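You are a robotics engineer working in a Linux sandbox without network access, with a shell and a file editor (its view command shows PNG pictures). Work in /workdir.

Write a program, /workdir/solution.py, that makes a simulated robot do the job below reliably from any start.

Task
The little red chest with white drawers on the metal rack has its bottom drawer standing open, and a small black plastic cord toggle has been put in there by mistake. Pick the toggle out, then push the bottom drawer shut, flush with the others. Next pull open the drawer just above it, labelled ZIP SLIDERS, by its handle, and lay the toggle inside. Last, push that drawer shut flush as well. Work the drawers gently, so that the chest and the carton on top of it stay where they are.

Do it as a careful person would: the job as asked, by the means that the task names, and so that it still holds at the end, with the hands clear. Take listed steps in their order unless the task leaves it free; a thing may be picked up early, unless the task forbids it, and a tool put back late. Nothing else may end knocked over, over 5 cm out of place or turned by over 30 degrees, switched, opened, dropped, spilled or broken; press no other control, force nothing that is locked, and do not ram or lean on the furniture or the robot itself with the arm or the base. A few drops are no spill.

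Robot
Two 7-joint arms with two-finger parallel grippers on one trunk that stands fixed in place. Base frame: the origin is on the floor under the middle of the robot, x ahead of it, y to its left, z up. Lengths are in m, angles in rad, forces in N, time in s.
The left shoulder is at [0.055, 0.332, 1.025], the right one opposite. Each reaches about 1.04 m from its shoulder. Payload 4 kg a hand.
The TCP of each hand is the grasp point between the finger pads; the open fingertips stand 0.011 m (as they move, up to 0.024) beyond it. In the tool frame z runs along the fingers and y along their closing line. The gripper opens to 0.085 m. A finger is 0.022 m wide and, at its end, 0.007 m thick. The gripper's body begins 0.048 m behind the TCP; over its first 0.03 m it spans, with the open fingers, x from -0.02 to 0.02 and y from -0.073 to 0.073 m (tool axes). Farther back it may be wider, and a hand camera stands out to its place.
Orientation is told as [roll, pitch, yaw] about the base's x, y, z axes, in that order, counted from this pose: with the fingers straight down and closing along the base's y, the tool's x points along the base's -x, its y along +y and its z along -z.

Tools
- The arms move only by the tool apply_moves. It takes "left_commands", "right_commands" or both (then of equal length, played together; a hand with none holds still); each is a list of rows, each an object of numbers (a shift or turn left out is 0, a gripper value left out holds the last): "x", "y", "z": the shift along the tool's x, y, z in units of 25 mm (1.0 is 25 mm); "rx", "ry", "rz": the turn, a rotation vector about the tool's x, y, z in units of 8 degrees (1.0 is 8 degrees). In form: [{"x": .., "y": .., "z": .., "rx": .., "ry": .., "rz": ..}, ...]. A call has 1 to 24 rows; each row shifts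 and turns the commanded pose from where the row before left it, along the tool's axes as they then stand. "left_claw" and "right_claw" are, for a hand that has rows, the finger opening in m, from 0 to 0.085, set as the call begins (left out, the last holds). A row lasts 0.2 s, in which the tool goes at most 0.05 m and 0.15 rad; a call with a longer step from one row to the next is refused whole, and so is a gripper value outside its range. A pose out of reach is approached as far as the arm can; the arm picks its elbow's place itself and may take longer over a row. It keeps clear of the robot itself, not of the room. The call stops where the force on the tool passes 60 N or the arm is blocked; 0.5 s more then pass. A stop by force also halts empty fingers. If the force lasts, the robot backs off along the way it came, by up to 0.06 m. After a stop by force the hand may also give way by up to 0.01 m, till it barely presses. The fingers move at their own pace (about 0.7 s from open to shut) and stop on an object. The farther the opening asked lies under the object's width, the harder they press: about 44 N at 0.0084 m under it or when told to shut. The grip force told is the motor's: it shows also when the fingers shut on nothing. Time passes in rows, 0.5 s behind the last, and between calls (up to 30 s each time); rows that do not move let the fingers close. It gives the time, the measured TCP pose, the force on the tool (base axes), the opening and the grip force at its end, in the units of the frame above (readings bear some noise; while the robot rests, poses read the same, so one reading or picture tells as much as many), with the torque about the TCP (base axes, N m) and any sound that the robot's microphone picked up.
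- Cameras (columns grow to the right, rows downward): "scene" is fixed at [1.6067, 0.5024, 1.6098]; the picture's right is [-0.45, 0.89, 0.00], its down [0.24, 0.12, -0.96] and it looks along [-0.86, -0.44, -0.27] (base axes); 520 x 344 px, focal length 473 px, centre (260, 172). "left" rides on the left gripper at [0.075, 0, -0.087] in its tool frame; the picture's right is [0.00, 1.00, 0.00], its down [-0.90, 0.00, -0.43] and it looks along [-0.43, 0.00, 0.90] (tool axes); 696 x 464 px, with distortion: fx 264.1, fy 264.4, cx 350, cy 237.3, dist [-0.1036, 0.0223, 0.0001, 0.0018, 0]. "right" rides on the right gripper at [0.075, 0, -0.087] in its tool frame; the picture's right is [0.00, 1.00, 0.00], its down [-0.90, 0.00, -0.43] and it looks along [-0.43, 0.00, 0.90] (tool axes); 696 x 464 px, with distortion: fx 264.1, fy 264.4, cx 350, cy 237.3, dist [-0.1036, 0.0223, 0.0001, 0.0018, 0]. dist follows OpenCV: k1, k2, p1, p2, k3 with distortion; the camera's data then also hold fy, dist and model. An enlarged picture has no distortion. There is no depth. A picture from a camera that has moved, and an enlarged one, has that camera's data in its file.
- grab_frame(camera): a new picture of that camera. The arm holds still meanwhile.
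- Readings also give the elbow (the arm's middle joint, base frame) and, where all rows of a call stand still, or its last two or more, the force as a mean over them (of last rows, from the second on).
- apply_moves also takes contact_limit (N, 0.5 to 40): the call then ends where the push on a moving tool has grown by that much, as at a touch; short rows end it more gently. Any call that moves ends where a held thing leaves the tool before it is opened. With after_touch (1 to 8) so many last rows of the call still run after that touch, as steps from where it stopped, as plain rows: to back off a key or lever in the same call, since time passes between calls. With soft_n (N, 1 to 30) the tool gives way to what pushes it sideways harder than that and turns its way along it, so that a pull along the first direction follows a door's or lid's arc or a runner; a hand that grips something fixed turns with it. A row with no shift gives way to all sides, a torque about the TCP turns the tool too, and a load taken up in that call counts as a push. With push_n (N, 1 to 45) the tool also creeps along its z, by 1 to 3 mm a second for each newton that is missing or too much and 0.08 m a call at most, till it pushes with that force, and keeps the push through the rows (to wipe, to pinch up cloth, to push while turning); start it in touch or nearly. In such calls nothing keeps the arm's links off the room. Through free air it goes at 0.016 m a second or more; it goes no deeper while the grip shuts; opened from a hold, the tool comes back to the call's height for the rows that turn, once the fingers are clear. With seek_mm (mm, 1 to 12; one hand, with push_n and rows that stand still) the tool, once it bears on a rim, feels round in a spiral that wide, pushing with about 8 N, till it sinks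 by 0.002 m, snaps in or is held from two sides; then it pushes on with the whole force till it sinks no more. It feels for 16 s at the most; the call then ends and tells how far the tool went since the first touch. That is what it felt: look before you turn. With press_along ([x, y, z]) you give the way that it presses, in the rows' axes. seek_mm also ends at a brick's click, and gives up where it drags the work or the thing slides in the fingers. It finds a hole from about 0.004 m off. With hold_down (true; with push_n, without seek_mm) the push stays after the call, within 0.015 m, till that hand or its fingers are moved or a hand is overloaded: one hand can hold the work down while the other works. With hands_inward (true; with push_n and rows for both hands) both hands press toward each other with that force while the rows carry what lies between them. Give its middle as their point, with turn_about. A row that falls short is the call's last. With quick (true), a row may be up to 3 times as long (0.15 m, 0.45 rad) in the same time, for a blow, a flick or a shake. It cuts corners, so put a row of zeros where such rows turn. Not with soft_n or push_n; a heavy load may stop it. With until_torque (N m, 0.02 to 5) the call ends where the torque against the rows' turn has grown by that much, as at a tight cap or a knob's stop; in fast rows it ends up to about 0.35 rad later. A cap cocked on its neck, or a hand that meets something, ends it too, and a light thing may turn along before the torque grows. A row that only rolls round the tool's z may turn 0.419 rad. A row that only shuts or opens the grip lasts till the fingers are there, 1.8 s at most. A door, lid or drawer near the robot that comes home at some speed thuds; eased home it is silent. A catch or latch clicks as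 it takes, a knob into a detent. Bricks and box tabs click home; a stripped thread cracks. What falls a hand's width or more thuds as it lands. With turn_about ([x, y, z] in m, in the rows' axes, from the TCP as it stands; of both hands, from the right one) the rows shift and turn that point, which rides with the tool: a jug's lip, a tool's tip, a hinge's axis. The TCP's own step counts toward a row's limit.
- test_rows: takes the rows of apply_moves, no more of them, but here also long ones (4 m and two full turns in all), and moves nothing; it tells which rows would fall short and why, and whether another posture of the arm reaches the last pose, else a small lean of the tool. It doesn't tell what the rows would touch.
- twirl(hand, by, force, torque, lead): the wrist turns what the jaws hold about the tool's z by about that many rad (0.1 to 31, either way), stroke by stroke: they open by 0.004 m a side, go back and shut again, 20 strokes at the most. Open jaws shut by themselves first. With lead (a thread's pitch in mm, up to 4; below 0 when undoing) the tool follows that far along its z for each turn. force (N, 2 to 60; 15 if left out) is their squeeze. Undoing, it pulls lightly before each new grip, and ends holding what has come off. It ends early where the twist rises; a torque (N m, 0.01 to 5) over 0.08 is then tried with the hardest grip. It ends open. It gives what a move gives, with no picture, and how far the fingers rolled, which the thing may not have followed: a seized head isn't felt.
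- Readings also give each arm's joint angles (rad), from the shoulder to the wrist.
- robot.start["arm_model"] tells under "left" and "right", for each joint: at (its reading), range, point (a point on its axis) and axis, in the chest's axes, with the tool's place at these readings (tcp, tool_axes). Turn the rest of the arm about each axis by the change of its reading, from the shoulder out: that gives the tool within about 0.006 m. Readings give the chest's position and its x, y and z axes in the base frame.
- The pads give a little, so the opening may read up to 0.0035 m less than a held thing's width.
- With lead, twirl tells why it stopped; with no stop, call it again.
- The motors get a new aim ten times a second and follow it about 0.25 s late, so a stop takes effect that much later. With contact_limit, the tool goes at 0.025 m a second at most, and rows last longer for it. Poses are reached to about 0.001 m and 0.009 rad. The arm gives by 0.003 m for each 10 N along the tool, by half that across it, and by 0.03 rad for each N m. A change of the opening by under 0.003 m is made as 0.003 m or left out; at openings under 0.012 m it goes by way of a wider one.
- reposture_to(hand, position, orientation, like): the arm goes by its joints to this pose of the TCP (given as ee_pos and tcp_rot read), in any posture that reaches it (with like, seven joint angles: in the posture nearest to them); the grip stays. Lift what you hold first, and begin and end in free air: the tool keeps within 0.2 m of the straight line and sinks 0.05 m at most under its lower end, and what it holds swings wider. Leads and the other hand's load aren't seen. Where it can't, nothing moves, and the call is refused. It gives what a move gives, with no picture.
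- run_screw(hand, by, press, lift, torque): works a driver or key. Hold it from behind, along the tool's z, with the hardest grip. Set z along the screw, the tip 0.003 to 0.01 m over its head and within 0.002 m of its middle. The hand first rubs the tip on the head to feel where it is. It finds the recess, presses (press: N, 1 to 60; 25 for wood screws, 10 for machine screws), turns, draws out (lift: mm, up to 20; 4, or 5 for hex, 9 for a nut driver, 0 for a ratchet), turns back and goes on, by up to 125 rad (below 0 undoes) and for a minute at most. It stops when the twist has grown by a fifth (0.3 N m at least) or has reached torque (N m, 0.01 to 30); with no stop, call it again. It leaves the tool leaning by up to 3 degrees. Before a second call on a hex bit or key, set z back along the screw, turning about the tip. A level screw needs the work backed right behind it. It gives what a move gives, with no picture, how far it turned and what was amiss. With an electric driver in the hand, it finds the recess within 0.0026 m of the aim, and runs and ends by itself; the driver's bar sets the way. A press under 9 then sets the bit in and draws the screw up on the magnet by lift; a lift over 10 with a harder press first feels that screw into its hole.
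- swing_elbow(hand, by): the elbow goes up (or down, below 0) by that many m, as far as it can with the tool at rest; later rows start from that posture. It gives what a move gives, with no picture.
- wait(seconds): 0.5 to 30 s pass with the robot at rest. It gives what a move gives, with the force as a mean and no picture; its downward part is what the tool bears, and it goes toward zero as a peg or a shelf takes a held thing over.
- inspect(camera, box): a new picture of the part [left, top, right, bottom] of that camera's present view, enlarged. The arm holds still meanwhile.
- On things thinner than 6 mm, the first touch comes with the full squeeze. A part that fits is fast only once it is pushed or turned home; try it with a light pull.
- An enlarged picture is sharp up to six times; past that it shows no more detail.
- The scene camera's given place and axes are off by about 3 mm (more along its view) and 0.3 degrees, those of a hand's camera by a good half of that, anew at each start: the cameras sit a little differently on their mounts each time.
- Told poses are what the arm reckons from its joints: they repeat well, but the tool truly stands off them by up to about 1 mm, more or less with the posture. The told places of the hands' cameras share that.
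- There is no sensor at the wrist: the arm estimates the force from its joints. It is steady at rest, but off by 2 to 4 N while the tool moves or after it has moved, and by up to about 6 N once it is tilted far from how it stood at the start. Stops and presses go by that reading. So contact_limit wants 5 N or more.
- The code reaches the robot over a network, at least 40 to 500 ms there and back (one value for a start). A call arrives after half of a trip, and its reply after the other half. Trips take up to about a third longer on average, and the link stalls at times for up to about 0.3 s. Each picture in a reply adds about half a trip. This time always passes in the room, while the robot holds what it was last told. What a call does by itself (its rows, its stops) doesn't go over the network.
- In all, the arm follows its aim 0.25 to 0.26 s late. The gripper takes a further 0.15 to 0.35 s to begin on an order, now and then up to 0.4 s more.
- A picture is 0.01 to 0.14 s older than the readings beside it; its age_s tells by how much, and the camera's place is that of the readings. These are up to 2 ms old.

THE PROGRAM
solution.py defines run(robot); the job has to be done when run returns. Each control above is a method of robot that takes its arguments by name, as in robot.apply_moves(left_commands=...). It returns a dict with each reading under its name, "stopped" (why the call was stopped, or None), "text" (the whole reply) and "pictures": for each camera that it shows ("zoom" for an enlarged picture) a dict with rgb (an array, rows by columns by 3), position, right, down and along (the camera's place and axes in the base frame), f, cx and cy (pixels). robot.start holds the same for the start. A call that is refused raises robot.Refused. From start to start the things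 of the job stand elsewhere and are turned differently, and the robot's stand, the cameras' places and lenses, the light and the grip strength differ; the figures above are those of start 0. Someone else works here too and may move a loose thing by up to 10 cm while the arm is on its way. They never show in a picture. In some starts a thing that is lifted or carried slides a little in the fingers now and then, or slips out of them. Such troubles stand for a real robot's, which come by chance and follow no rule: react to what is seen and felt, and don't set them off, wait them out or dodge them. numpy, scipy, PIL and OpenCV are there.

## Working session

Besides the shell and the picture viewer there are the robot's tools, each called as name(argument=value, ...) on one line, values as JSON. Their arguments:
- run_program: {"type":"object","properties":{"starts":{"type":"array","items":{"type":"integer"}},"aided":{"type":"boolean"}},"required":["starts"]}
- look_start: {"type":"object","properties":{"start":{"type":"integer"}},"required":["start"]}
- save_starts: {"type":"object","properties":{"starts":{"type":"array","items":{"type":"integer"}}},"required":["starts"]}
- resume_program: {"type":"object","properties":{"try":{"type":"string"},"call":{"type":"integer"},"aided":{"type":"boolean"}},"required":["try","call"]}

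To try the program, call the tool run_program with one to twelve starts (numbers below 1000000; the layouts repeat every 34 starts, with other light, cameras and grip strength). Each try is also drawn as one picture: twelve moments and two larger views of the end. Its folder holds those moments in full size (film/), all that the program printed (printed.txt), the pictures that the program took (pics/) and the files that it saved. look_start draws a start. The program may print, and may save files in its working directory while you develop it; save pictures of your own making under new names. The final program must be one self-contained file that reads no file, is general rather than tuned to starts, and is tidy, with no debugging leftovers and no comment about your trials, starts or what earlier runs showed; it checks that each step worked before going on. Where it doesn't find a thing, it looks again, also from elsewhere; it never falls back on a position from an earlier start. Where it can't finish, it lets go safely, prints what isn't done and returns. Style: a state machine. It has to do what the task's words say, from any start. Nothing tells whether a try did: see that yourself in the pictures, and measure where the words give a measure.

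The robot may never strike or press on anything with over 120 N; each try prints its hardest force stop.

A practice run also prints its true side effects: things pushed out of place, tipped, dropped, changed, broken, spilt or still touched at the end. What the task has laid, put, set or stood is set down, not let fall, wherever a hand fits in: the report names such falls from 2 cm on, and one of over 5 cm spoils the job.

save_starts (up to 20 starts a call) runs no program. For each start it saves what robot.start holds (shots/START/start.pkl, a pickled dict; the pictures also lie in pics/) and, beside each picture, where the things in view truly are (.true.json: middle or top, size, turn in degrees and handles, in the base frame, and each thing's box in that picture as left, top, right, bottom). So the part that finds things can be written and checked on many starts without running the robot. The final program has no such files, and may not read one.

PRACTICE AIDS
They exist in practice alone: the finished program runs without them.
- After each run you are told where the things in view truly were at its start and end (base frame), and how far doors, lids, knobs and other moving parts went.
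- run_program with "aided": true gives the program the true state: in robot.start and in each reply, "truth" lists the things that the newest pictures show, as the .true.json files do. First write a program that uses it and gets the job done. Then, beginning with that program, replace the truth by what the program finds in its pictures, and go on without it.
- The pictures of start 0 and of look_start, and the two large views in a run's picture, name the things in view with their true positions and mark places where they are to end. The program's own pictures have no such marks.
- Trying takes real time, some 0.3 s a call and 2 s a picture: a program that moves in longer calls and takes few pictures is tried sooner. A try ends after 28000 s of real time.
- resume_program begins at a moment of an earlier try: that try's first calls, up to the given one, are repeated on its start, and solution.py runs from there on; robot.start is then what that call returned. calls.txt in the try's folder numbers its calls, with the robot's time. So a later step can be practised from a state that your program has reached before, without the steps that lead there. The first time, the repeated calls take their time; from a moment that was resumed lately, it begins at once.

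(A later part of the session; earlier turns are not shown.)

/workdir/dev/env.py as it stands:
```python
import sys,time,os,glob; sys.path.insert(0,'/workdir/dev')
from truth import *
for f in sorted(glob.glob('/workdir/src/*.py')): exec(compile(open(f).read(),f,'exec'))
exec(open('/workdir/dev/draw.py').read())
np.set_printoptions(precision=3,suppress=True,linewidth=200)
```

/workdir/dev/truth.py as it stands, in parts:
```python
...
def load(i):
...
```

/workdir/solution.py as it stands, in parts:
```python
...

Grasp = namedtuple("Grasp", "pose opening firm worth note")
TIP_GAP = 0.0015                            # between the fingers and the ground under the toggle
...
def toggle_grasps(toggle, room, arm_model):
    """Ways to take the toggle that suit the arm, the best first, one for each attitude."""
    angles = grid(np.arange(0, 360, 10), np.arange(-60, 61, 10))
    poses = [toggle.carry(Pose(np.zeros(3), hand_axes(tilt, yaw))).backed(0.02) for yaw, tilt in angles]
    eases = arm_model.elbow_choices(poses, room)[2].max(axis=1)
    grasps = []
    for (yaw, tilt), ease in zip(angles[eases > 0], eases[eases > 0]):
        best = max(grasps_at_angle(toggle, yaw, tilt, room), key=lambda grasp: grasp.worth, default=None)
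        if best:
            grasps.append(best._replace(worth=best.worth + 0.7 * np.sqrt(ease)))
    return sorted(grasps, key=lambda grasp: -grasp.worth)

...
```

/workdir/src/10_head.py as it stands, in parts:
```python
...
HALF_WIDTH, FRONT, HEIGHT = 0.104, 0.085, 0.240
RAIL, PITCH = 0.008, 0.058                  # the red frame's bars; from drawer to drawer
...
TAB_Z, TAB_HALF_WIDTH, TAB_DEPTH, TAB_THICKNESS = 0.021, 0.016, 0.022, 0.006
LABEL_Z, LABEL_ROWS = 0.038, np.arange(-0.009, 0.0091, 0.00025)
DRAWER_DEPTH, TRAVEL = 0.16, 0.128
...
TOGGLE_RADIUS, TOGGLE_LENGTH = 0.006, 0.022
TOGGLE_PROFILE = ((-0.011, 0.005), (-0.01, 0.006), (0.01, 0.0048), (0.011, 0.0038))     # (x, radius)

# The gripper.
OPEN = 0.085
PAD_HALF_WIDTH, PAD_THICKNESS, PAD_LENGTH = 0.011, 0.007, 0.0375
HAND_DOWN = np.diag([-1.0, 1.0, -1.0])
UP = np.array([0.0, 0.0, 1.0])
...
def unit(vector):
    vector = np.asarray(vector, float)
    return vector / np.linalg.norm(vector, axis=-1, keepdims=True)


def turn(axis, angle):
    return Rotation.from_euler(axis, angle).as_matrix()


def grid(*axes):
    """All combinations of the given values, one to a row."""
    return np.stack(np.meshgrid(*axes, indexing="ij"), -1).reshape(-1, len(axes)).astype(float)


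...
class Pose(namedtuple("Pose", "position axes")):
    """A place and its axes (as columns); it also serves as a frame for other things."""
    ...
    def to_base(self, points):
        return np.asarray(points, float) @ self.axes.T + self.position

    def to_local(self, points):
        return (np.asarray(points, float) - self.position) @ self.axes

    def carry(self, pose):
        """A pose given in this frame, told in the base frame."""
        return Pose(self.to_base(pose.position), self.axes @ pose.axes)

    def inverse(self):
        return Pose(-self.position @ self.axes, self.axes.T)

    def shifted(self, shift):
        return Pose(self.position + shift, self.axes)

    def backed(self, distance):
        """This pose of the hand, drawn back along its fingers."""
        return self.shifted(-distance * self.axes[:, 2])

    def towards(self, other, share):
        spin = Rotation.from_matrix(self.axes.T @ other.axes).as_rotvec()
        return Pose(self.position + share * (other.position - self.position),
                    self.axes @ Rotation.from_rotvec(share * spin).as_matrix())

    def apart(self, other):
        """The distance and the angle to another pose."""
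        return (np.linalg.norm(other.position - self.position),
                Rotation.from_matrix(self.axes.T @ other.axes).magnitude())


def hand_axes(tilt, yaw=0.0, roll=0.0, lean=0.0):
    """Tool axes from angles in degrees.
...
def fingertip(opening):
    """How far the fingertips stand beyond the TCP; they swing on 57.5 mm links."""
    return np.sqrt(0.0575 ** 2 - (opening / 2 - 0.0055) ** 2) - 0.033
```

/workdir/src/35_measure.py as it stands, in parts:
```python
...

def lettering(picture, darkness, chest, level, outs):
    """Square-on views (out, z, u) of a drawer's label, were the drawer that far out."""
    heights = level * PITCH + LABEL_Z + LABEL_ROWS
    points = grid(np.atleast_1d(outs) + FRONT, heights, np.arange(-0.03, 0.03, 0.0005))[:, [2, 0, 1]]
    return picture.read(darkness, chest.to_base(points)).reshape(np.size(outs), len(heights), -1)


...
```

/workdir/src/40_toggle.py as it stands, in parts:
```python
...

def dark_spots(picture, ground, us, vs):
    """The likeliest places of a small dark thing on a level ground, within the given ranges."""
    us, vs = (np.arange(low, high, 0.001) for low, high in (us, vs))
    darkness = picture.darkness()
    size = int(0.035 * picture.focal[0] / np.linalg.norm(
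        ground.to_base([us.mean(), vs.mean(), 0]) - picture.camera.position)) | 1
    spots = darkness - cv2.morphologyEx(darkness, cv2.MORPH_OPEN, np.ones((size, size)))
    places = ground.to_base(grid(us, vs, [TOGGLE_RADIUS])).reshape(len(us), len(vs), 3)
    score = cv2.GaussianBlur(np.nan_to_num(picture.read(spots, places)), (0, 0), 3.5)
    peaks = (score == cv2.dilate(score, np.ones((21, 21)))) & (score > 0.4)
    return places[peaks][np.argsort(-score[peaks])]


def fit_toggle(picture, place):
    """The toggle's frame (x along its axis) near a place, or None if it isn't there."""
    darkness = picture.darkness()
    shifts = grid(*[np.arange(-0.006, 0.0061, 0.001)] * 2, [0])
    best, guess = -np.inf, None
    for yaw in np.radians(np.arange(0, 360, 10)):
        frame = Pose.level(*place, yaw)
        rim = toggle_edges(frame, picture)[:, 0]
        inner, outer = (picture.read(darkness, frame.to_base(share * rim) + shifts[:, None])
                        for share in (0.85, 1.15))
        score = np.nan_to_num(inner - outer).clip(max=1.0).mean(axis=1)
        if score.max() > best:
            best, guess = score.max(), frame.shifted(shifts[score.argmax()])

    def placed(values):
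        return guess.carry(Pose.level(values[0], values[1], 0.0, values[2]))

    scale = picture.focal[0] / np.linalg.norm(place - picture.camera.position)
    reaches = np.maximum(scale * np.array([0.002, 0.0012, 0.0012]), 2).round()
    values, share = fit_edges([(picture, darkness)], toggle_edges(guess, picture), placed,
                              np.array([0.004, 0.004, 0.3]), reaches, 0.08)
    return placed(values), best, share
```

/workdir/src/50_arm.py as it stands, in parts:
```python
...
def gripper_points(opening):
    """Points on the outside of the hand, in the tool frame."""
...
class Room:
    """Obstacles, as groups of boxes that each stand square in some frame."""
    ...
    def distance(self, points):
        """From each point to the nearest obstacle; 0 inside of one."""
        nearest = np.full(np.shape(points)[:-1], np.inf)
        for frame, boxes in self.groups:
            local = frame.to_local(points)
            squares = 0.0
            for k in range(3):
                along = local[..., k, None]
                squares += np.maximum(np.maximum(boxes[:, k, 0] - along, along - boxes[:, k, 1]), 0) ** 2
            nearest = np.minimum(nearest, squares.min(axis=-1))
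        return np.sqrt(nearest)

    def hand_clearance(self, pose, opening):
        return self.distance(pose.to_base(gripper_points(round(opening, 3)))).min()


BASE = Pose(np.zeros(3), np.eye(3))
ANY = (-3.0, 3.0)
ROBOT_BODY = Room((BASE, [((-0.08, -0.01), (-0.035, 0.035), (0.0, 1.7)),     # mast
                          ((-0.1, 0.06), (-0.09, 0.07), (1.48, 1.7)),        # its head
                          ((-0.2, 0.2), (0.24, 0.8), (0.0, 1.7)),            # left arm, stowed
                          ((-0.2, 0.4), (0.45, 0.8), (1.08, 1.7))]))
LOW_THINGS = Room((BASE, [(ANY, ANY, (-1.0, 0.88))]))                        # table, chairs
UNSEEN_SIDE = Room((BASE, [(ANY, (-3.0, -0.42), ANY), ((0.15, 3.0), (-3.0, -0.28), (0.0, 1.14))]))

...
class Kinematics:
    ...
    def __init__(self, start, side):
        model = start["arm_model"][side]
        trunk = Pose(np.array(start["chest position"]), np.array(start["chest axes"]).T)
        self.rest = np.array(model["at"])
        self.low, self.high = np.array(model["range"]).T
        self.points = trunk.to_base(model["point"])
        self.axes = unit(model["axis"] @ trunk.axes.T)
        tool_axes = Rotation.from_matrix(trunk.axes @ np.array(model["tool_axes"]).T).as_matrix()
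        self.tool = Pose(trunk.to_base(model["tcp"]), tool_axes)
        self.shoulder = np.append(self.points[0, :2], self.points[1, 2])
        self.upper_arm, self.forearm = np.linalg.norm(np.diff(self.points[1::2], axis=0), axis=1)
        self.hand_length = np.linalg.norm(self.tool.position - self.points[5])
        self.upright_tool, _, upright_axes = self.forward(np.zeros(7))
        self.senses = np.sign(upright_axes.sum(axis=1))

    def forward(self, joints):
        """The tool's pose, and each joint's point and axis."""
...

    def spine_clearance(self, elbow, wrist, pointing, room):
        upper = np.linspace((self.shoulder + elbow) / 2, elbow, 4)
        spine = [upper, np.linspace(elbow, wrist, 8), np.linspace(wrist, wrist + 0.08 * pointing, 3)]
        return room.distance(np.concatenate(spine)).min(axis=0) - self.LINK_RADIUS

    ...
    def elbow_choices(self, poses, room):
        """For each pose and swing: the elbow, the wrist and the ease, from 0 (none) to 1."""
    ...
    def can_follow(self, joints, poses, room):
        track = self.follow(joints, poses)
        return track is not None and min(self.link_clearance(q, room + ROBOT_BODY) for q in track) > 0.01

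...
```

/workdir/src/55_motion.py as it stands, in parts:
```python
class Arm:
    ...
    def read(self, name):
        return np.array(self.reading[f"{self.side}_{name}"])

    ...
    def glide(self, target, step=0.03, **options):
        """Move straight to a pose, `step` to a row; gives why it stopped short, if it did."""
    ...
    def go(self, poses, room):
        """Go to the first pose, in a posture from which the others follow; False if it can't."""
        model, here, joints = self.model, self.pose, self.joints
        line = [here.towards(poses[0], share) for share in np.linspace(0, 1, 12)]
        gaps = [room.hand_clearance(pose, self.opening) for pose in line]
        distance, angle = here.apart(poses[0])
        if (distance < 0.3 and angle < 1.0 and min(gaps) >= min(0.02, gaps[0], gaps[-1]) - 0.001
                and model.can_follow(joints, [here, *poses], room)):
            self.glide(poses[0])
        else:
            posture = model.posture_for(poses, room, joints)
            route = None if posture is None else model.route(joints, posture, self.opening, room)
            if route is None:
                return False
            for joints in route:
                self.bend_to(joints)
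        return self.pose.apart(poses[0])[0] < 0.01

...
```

View /tmp/a.png

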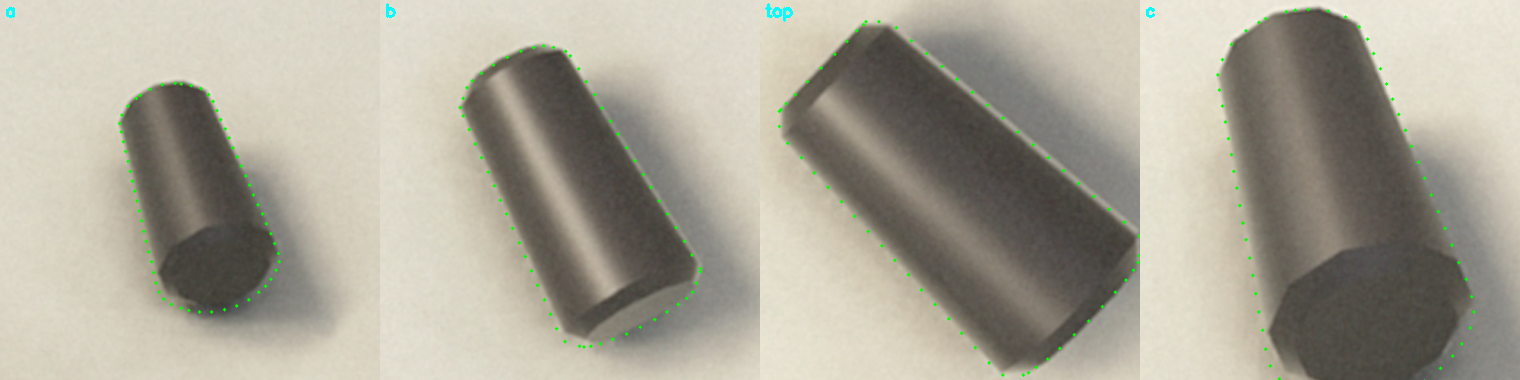

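```bash
cd /workdir && python - <<'E'
h=open('/workdir/src/10_head.py').read()
h=h.replace("TOGGLE_PROFILE = ((-0.011, 0.005), (-0.01, 0.006), (0.01, 0.0048), (0.011, 0.0038))     # (x, radius)","TOGGLE_PROFILE = ((-0.011, 0.0046), (-0.0098, 0.0058), (0.0098, 0.0045), (0.011, 0.0033))  # x, radius")
h=h.replace("LABEL_Z, LABEL_ROWS = 0.038, np.arange(-0.009, 0.0091, 0.00025)","LABEL_Z = 0.039                             # the middle of a label's lettering")
h=h.replace("OPEN = 0.085\n","OPEN, EMPTY = 0.085, 0.004                  # openings: the widest; under this it holds nothing\n")
open('/workdir/src/10_head.py','w').write(h)

s=open('/workdir/src/35_measure.py').read()
s=s[:s.index('def lettering(')]+'''def lettering(picture, image, chest, level, out, rows):
    """A square-on view of a drawer's label, were the drawer that far out; rows are heights."""
    points = grid([FRONT + out], level * PITCH + LABEL_Z + rows, np.linspace(-0.03, 0.03, 120))
    return picture.read(image, chest.to_base(points[:, [2, 0, 1]])).reshape(len(rows), -1)


def drawer_out(picture, chest, level, expected, doubt):
    """How far a drawer stands out, by where its label's lettering shows; or None."""
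    darkness = picture.darkness()
    rows = np.arange(-0.009, 0.0091, 0.00025)

    def likeness(out):
        label = lettering(picture, darkness, chest, level, out, rows)
        margin = np.maximum(label[rows > 0.0065].mean(axis=0), label[rows < -0.0065].mean(axis=0))
        ink = (label[abs(rows) < 0.004].mean(axis=0) - margin).reshape(4, -1)
        return np.nan_to_num(np.minimum(ink.mean(axis=1), 2 * ink.std(axis=1)).min())

    out = max(np.arange(max(expected - doubt, -0.003), expected + doubt, 0.0007), key=likeness)
    if likeness(out) < 0.08:
        return None
    for _ in range(2):
        rise = np.gradient(lettering(picture, picture.rgb.max(axis=2), chest, level, out, rows).mean(axis=1))
        lines = []
        for side in (-1, 1):
            slope = side * rise * (abs(rows - side * 0.005) < 0.003)
            weight = np.maximum(slope - 0.5 * slope.max(), 0) * (abs(rows - rows[slope.argmax()]) < 0.001)
            lines.append((weight * rows).sum() / (weight.sum() + 1e-9))
        sight = chest.to_local(picture.camera.position) - (0, FRONT + out, level * PITCH + LABEL_Z)
        out -= np.mean(lines) * sight[1] / sight[2]
    return out if np.isfinite(out) else None
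'''
open('/workdir/src/35_measure.py','w').write(s)

s=open('/workdir/src/40_toggle.py').read()
s=s.replace("    return placed(values), best, share\n","    return placed(values) if best > 0.3 and share > 0.6 else None\n")
s=s.replace("    scale = picture.focal[0] / np.linalg.norm(place","    scale = picture.focal[0] / np.linalg.norm(place")
s=s.replace('''def dark_spots(picture, ground, us, vs):
    """The likeliest places of a small dark thing on a level ground, within the given ranges."""
''','''def dark_spots(picture, ground, us, vs):
    """Places of small dark things on a level ground, within the given ranges, the darkest first."""
''')
open('/workdir/src/40_toggle.py','w').write(s)

s=open('/workdir/src/50_arm.py').read()
s=s.replace('''        """From each point to the nearest obstacle; 0 inside of one."""''','''        """From each point to the nearest obstacle; below 0 inside of one."""''')
s=s.replace('''            local = frame.to_local(points)
            squares = 0.0
            for k in range(3):
                along = local[..., k, None]
                squares += np.maximum(np.maximum(boxes[:, k, 0] - along, along - boxes[:, k, 1]), 0) ** 2
            nearest = np.minimum(nearest, squares.min(axis=-1))
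        return np.sqrt(nearest)
''','''            x, y, z = (np.maximum(low - along[..., None], along[..., None] - high) for along, (low, high)
                       in zip(np.moveaxis(frame.to_local(points), -1, 0), boxes.transpose(1, 2, 0)))
            outside = np.sqrt(np.maximum(x, 0) ** 2 + np.maximum(y, 0) ** 2 + np.maximum(z, 0) ** 2)
            inside = np.minimum(np.maximum(np.maximum(x, y), z), 0)
            nearest = np.minimum(nearest, (outside + inside).min(axis=-1))
        return nearest
''')
s=s.replace('''        return self.distance(pose.to_base(gripper_points(round(opening, 3)))).min()
''','''        return self.distance(pose.to_base(gripper_points(round(opening, 3)))).min()

    def clearances(self, first, last, opening):
        """The hand's clearances along a straight move."""
        distance, angle = first.apart(last)
        shares = np.linspace(0, 1, int(max(distance / 0.008, angle / 0.06)) + 2)
        return np.array([self.hand_clearance(first.towards(last, share), opening) for share in shares])

    def hides(self, point, camera):
        return self.distance(np.linspace(point, camera, 150)).min() < 0
''')
a=s.index('ROBOT_BODY = Room'); b=s.index('LOW_THINGS = Room')
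s=s[:a]+'''MAST = Room((BASE, [((-0.08, -0.01), (-0.035, 0.035), (0.0, 1.7)),
                    ((-0.1, 0.06), (-0.09, 0.07), (1.48, 1.7))]))
'''+s[b:]
s=s.replace("ROBOT_BODY","self.body")
s=s.replace("        self.senses = np.sign(upright_axes.sum(axis=1))\n","        self.senses = np.sign(upright_axes.sum(axis=1))\n        self.body = MAST                            # the rest of the robot\n")
s=s.replace('''    def spine_clearance(''','''    def as_room(self, joints):
        """The arm in this posture, as an obstacle."""
        pose, points, _ = self.forward(joints)
        links = [(points[0], points[3], 0.06), (points[3], points[5], 0.06), (points[5], pose.position, 0.09)]
        return Room((BASE, [np.column_stack([np.minimum(a, b) - pad, np.maximum(a, b) + pad])
                            for a, b, pad in links]))

    def spine_clearance(''')
open('/workdir/src/50_arm.py','w').write(s)

s=open('/workdir/src/55_motion.py').read()
a=s.index('        line = [here'); b=s.index('            self.glide(poses[0])')
s=s[:a]+'''        distance, angle = here.apart(poses[0])
        straight = distance < 0.3 and angle < 1.0 and model.can_follow(joints, [here, *poses], room)
        if straight:
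            gaps = room.clearances(here, poses[0], self.opening)
            straight = gaps.min() >= min(0.02, gaps[0], gaps[-1]) - 0.001
        if straight:
'''+s[b:]
open('/workdir/src/55_motion.py','w').write(s)
E
cat > src/60_plans.py <<'E'


# ---------------------------------------------------------------- choosing poses

CAMERA_MOUNT = Pose(np.array([0.075, 0.0, -0.087]), turn("y", np.radians(-25.5)) @ turn("z", np.pi / 2))
TIP_GAP = 0.0013                            # between the fingers and the ground under the toggle

Grasp = namedtuple("Grasp", "pose opening firm worth")


def by_ease(paths, costs, model, room):
    """Those of the paths (lists of poses) that suit the arm, the easiest and cheapest first."""
    eases = np.array([model.elbow_choices(path, room)[2].min(axis=0).max() for path in paths])
    return [paths[k] for k in np.argsort(np.array(costs) - eases) if eases[k] > 0]


def viewing_poses(frame, spot, targets, hand, room):
    """Poses with the camera at a spot that show all the targets above the fingers."""
    paths, costs = [], []
    for tilt, yaw in grid(range(10, 111, 10), range(-75, 91, 15)):
        axes = hand_axes(tilt, yaw)
        x, y, z = (np.subtract(targets, spot) @ axes @ CAMERA_MOUNT.axes).T
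        pose = frame.carry(Pose(spot - axes @ CAMERA_MOUNT.position, axes))
        if (np.all((abs(x) < z) & (-0.82 * z < y) & (y < 0.06 * z))
                and room.hand_clearance(pose, hand.opening) > 0.02):
            paths.append([pose])
            costs.append(0.3 * hand.pose.apart(pose)[1] + 0.6 * abs(x / z).max())
    return by_ease(paths, costs, hand.model, room)


def best_grasp_with(axes, toggle, room):
    """The best grasp, if any, of a lying toggle with one attitude of the hand.

    The toggle's frame has x along its axis; the hand's axes are given in that frame.
    """
    lengthwise = abs(axes[0, 1])
    across = np.sqrt(max(1 - lengthwise ** 2, 0))
    width = TOGGLE_LENGTH * lengthwise + 2 * TOGGLE_RADIUS * across
    skew = np.degrees(np.arcsin(min(lengthwise, across)))
    sideways = unit(axes[:, 1] * [1, 1, 0])
    ahead = np.cross(UP, sideways)
    tip = fingertip(width)
    corners = grid([-PAD_HALF_WIDTH, PAD_HALF_WIDTH], [0], [tip]) @ axes.T
    middle = -np.average(corners @ ahead, weights=np.exp(-corners[:, 2] / 0.006))
    # Squarely from the side, the pads may take any stretch of the axis; else they need its middle.
    stretch = 0.007 * max(1 - skew / 25, 0) * (across > lengthwise)
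    core = grid(np.linspace(-stretch, stretch, 5), [0], [0])
    best = None
    for play in (0.016, 0.007):
        opening = round(width + play, 3)
        lowest = min((gripper_points(w) @ axes[2]).min() for w in (opening, round(width, 3)))
        offsets = np.arange(-0.014, 0.015, 0.002)
        shifts = (TIP_GAP - TOGGLE_RADIUS - lowest) * UP + (middle + offsets)[:, None] * ahead
        held = (core - shifts[:, None]) @ axes
        bites = np.minimum(0.6 * (PAD_HALF_WIDTH - abs(held[..., 0])), tip - held[..., 2]).max(axis=1)
        options = [(shift + (held[0, 2, 1] + b) / (sideways @ axes[:, 1]) * sideways, a, bite, play / 2 - abs(b))
                   for shift, a, bite in zip(shifts, offsets, bites) if bite > -0.001
                   for b in np.array([-1, 0, 1]) * (play / 2 - 0.0015)]
        if not options:
            continue
        places = toggle.to_base([option[0] for option in options])
        hand = gripper_points(opening) @ (toggle.axes @ axes).T
        hand = hand[room.distance(hand + places.mean(axis=0)) < 0.024]
        gaps = room.distance(hand + places[:, None]).min(axis=1, initial=0.008)
        for place, (_, offset, bite, aside), gap in zip(places, options, gaps):
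            firm = skew < 12 and bite > 0.003 and aside > 0.003 and gap > 0.002
            worth = (firm + gap / 0.008 + 2 * min(gap / 0.003, 1) + 450 * min(bite, 0.0045) + 60 * aside
                     - skew / 45 - 15 * abs(offset) - 3 * abs(axes[2, 1]))
            if gap > 0.0003 and (best is None or worth > best.worth):
                best = Grasp(Pose(place, toggle.axes @ axes), opening, firm, worth)
    return best


def toggle_grasps(toggle, room, model, yaws, leans):
    """Ways to take the toggle that suit the arm, the best first, one for each attitude."""
    attitudes = [hand_axes(tilt, yaw, lean=lean) for yaw, tilt, lean in grid(yaws, range(-60, 61, 10), leans)]
    poses = [toggle.carry(Pose(np.zeros(3), axes)).backed(0.04) for axes in attitudes]
    eases = model.elbow_choices(poses, room)[2].max(axis=1)
    grasps = [(best_grasp_with(axes, toggle, room), ease) for axes, ease in zip(attitudes, eases) if ease]
    return sorted((grasp._replace(worth=grasp.worth + 0.7 * np.sqrt(ease)) for grasp, ease in grasps if grasp),
                  key=lambda grasp: -grasp.worth)


def ways_down(pose, opening, room, model, height):
    """Paths (far, near, pose) that bring the fingers down from free air, the best first."""
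    rises = [pose.axes @ turn("y", angle)[:, 2] * -0.018 for angle in np.radians(range(-60, 61, 15))]
    near = max((pose.shifted(rise) for rise in rises if rise[2] > 0.012),
               key=lambda end: (room.clearances(pose, end, opening).clip(max=0.008).mean()
                                + 0.1 * (pose.position - end.position) @ pose.axes[:, 2]))
    paths, costs = [], []
    for slant, bearing in np.vstack([[0, 0], grid([0.35, 0.8, 1.3], np.radians(range(0, 360, 45)))]):
        way = np.array([slant * np.cos(bearing), slant * np.sin(bearing), 1.0])
        far = near.shifted(height * way)
        gaps = room.clearances(near, far, opening)
        if gaps[-1] > 0.015 and gaps.min() > min(gaps[0], 0.004) - 0.0005:
            paths.append([far, near, pose])
            costs.append(1.5 * unit(way) @ pose.axes[:, 2] - 150 * gaps.clip(max=0.012).mean())
    return by_ease(paths, costs, model, room)


def resting_poses(place, grasp, toggle, room, model):
    """Poses that set the toggle, as it was taken, on the ground at a place."""
    held = grasp.pose.inverse().carry(toggle)
    ends = held.to_base(grid([-TOGGLE_LENGTH / 2, TOGGLE_LENGTH / 2], [0], [0]))
    paths, costs = [], []
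    for yaw, tilt in grid(range(0, 360, 15), range(-40, 41, 10)):
        axes = turn("z", np.radians(yaw)) @ grasp.pose.axes @ turn("y", np.radians(tilt))
        lowest = min((ends @ axes[2]).min() - TOGGLE_RADIUS, (gripper_points(0.016) @ axes[2]).min())
        pose = Pose(place - (axes @ held.position) * [1, 1, 0] - lowest * UP, axes)
        gap = room.hand_clearance(pose, grasp.opening)
        if gap > 0.004 and axes[2, 2] < -0.6:
            paths.append([pose, pose.backed(0.05)])
            costs.append(abs(tilt) / 25 - 60 * min(gap, 0.015))
    return [path[0] for path in by_ease(paths, costs, model, room)]


def pushing_paths(chest, level, out, room, model):
    """Straight paths of the shut fingers that end with their tips on the shut drawer's face."""
    paths, costs = [], []
    for tilt, yaw in grid([60, 70, 80], range(-30, 51, 10)):
        axes = hand_axes(tilt, yaw)
        hand = gripper_points(0.0) @ axes.T
        contact = np.array([-0.045 if yaw >= 0 else 0.045, FRONT, level * PITCH + 0.04])
        end = chest.carry(Pose(contact - hand[hand[:, 1].argmin()], axes))
        if room.hand_clearance(end.shifted(0.008 * chest.axes[:, 1]), 0.0) > 0.0075:
            paths.append([end.shifted((out + 0.03) * chest.axes[:, 1]), end])
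            costs.append(abs(yaw) / 100 + abs(tilt - 70) / 100)
    return by_ease(paths, costs, model, room)


def pulling_paths(chest, level, out, goal, room, model):
    """Paths (before, on the tab, pulled, clear) for fingers above and below a drawer's tab."""
    paths, costs = [], []
    for yaw in range(-45, 51, 5):
        axes = hand_axes(90, yaw, roll=90 if yaw >= 0 else -90)
        corner = PAD_HALF_WIDTH * abs(axes[1, 0])
        tip = np.array([0.004 * axes[0, 2], FRONT + out + 0.004 + corner, level * PITCH + TAB_Z - 0.0004])
        grip = chest.carry(Pose(tip - fingertip(0.0) * axes[:, 2], axes))
        if room.hand_clearance(grip, TAB_OPENING) > 0.003:
            paths.append([grip.shifted(way * chest.axes[:, 1]) for way in (0.045, 0.0, goal - out, goal - out + 0.045)])
            costs.append(abs(yaw) / 100)
    return by_ease(paths, costs, model, room)
E
sed -i 's/^PAD_HALF_WIDTH, PAD_THICK/TAB_OPENING = 0.026\nPAD_HALF_WIDTH, PAD_THICK/' src/10_head.py
cat > /tmp/t8.py <<'E'
exec(open('/workdir/dev/env.py').read())
print(CAMERA_MOUNT.axes.T)
for i in sorted(int(x) for x in os.listdir('/workdir/shots'))[::3]:
    s,T,c,A=load(i); print(i,s['right_ee_pos'],np.round(s['right_elbow'],2),np.round(s['right_joint angles'],1),s['left_ee_pos'],np.round(s['left_elbow'],2),s['left_joint angles'][0])
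E
python /tmp/t8.py
```

```text
[[ 0.     1.     0.   ]
 [-0.903  0.    -0.431]
 [-0.431  0.     0.903]]
0 [0.3139, -0.336, 1.2707] [ 0.05 -0.43  1.43] [ 1.4 -0.3  1.   1.2  0.2  2.1  2.8] [0.3731, 0.3355, 1.1295] [0.13 0.53 1.39] -1.166
3 [0.262, -0.3781, 1.2706] [ 0.01 -0.25  1.44] [-1.1 -0.2 -0.6  1.3 -0.1  2.1 -2.6] [0.3732, 0.3356, 1.1292] [0.1  0.49 1.41] -1.239
6 [0.2864, -0.3597, 1.2702] [ 0.03 -0.24  1.44] [-1.3 -0.2 -0.8  1.2 -0.2  2.  -2.7] [0.3737, 0.3366, 1.1293] [0.09 0.48 1.42] 1.73
9 [0.3029, -0.3466, 1.2705] [ 0.04 -0.24  1.44] [-1.5 -0.2 -1.   1.2 -0.2  2.  -2.7] [0.3735, 0.3354, 1.1293] [0.09 0.48 1.42] 1.73
12 [0.2594, -0.3799, 1.2709] [ 0.01 -0.25  1.44] [-1.1 -0.2 -0.5  1.3 -0.1  2.  -2.7] [0.3734, 0.3356, 1.1294] [0.16 0.56 1.36] 1.962
15 [0.2945, -0.3532, 1.2704] [ 0.04 -0.24  1.44] [-1.4 -0.2 -0.9  1.2 -0.2  2.  -2.7] [0.3731, 0.3362, 1.1291] [0.1  0.49 1.41] -1.239
18 [0.2843, -0.3611, 1.2708] [ 0.03 -0.25  1.44] [-1.3 -0.2 -0.8  1.2 -0.2  2.1 -2.7] [0.3734, 0.3356, 1.1294] [0.08 0.22 1.43] -1.864
21 [0.2779, -0.3664, 1.2702] [ 0.03 -0.24  1.44] [-1.3 -0.2 -0.7  1.2 -0.2  2.  -2.7] [0.3735, 0.3351, 1.129] [0.2  0.09 1.34] -2.14
24 [0.2553, -0.3822, 1.2707] [ 0.01 -0.25  1.43] [-1.  -0.2 -0.5  1.3 -0.1  2.1 -2.6] [0.3725, 0.3352, 1.1293] [0.1  0.49 1.41] -1.239
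27 [0.2661, -0.3747, 1.2706] [ 0.02 -0.25  1.44] [-1.1 -0.2 -0.6  1.3 -0.1  2.1 -2.7] [0.3735, 0.3356, 1.1292] [0.08 0.22 1.43] -1.864
30 [0.2692, -0.3731, 1.2705] [ 0.02 -0.25  1.44] [-1.2 -0.2 -0.6  1.3 -0.1  2.  -2.7] [0.3732, 0.335, 1.129] [0.12 0.52 1.4 ] -1.194
33 [0.2624, -0.3773, 1.2706] [ 0.01 -0.25  1.44] [-1.1 -0.2 -0.6  1.3 -0.1  2.1 -2.7] [0.3739, 0.3354, 1.1293] [0.09 0.2  1.42] -1.876
40 [0.3098, -0.34, 1.27] [ 0.05 -0.43  1.43] [ 1.3 -0.2  1.   1.2  0.2  2.   2.8] [0.3736, 0.3356, 1.1292] [0.13 0.53 1.39] -1.159
45 [0.3043, -0.3454, 1.2701] [ 0.05 -0.24  1.44] [-1.5 -0.2 -1.   1.2 -0.2  2.  -2.7] [0.3734, 0.3349, 1.1291] [0.08 0.22 1.43] -1.862
51 [0.2624, -0.3772, 1.2707] [ 0.01 -0.25  1.44] [-1.1 -0.2 -0.6  1.3 -0.1  2.  -2.7] [0.3735, 0.3353, 1.1299] [0.08 0.22 1.43] -1.861
60 [0.2851, -0.3605, 1.2703] [ 0.03 -0.24  1.44] [-1.3 -0.2 -0.8  1.2 -0.2  2.1 -2.7] [0.3734, 0.3354, 1.1294] [0.08 0.22 1.43] -1.864
73 [0.2519, -0.3839, 1.27] [ 0.   -0.26  1.44] [-1.  -0.2 -0.4  1.3 -0.1  2.1 -2.6] [0.3737, 0.3358, 1.1295] [0.1  0.18 1.42] -1.897
87 [0.2757, -0.3679, 1.2704] [ 0.02 -0.25  1.44] [-1.2 -0.2 -0.7  1.2 -0.1  2.  -2.7] [0.3736, 0.3348, 1.1295] [0.16 0.55 1.37] 1.944
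```

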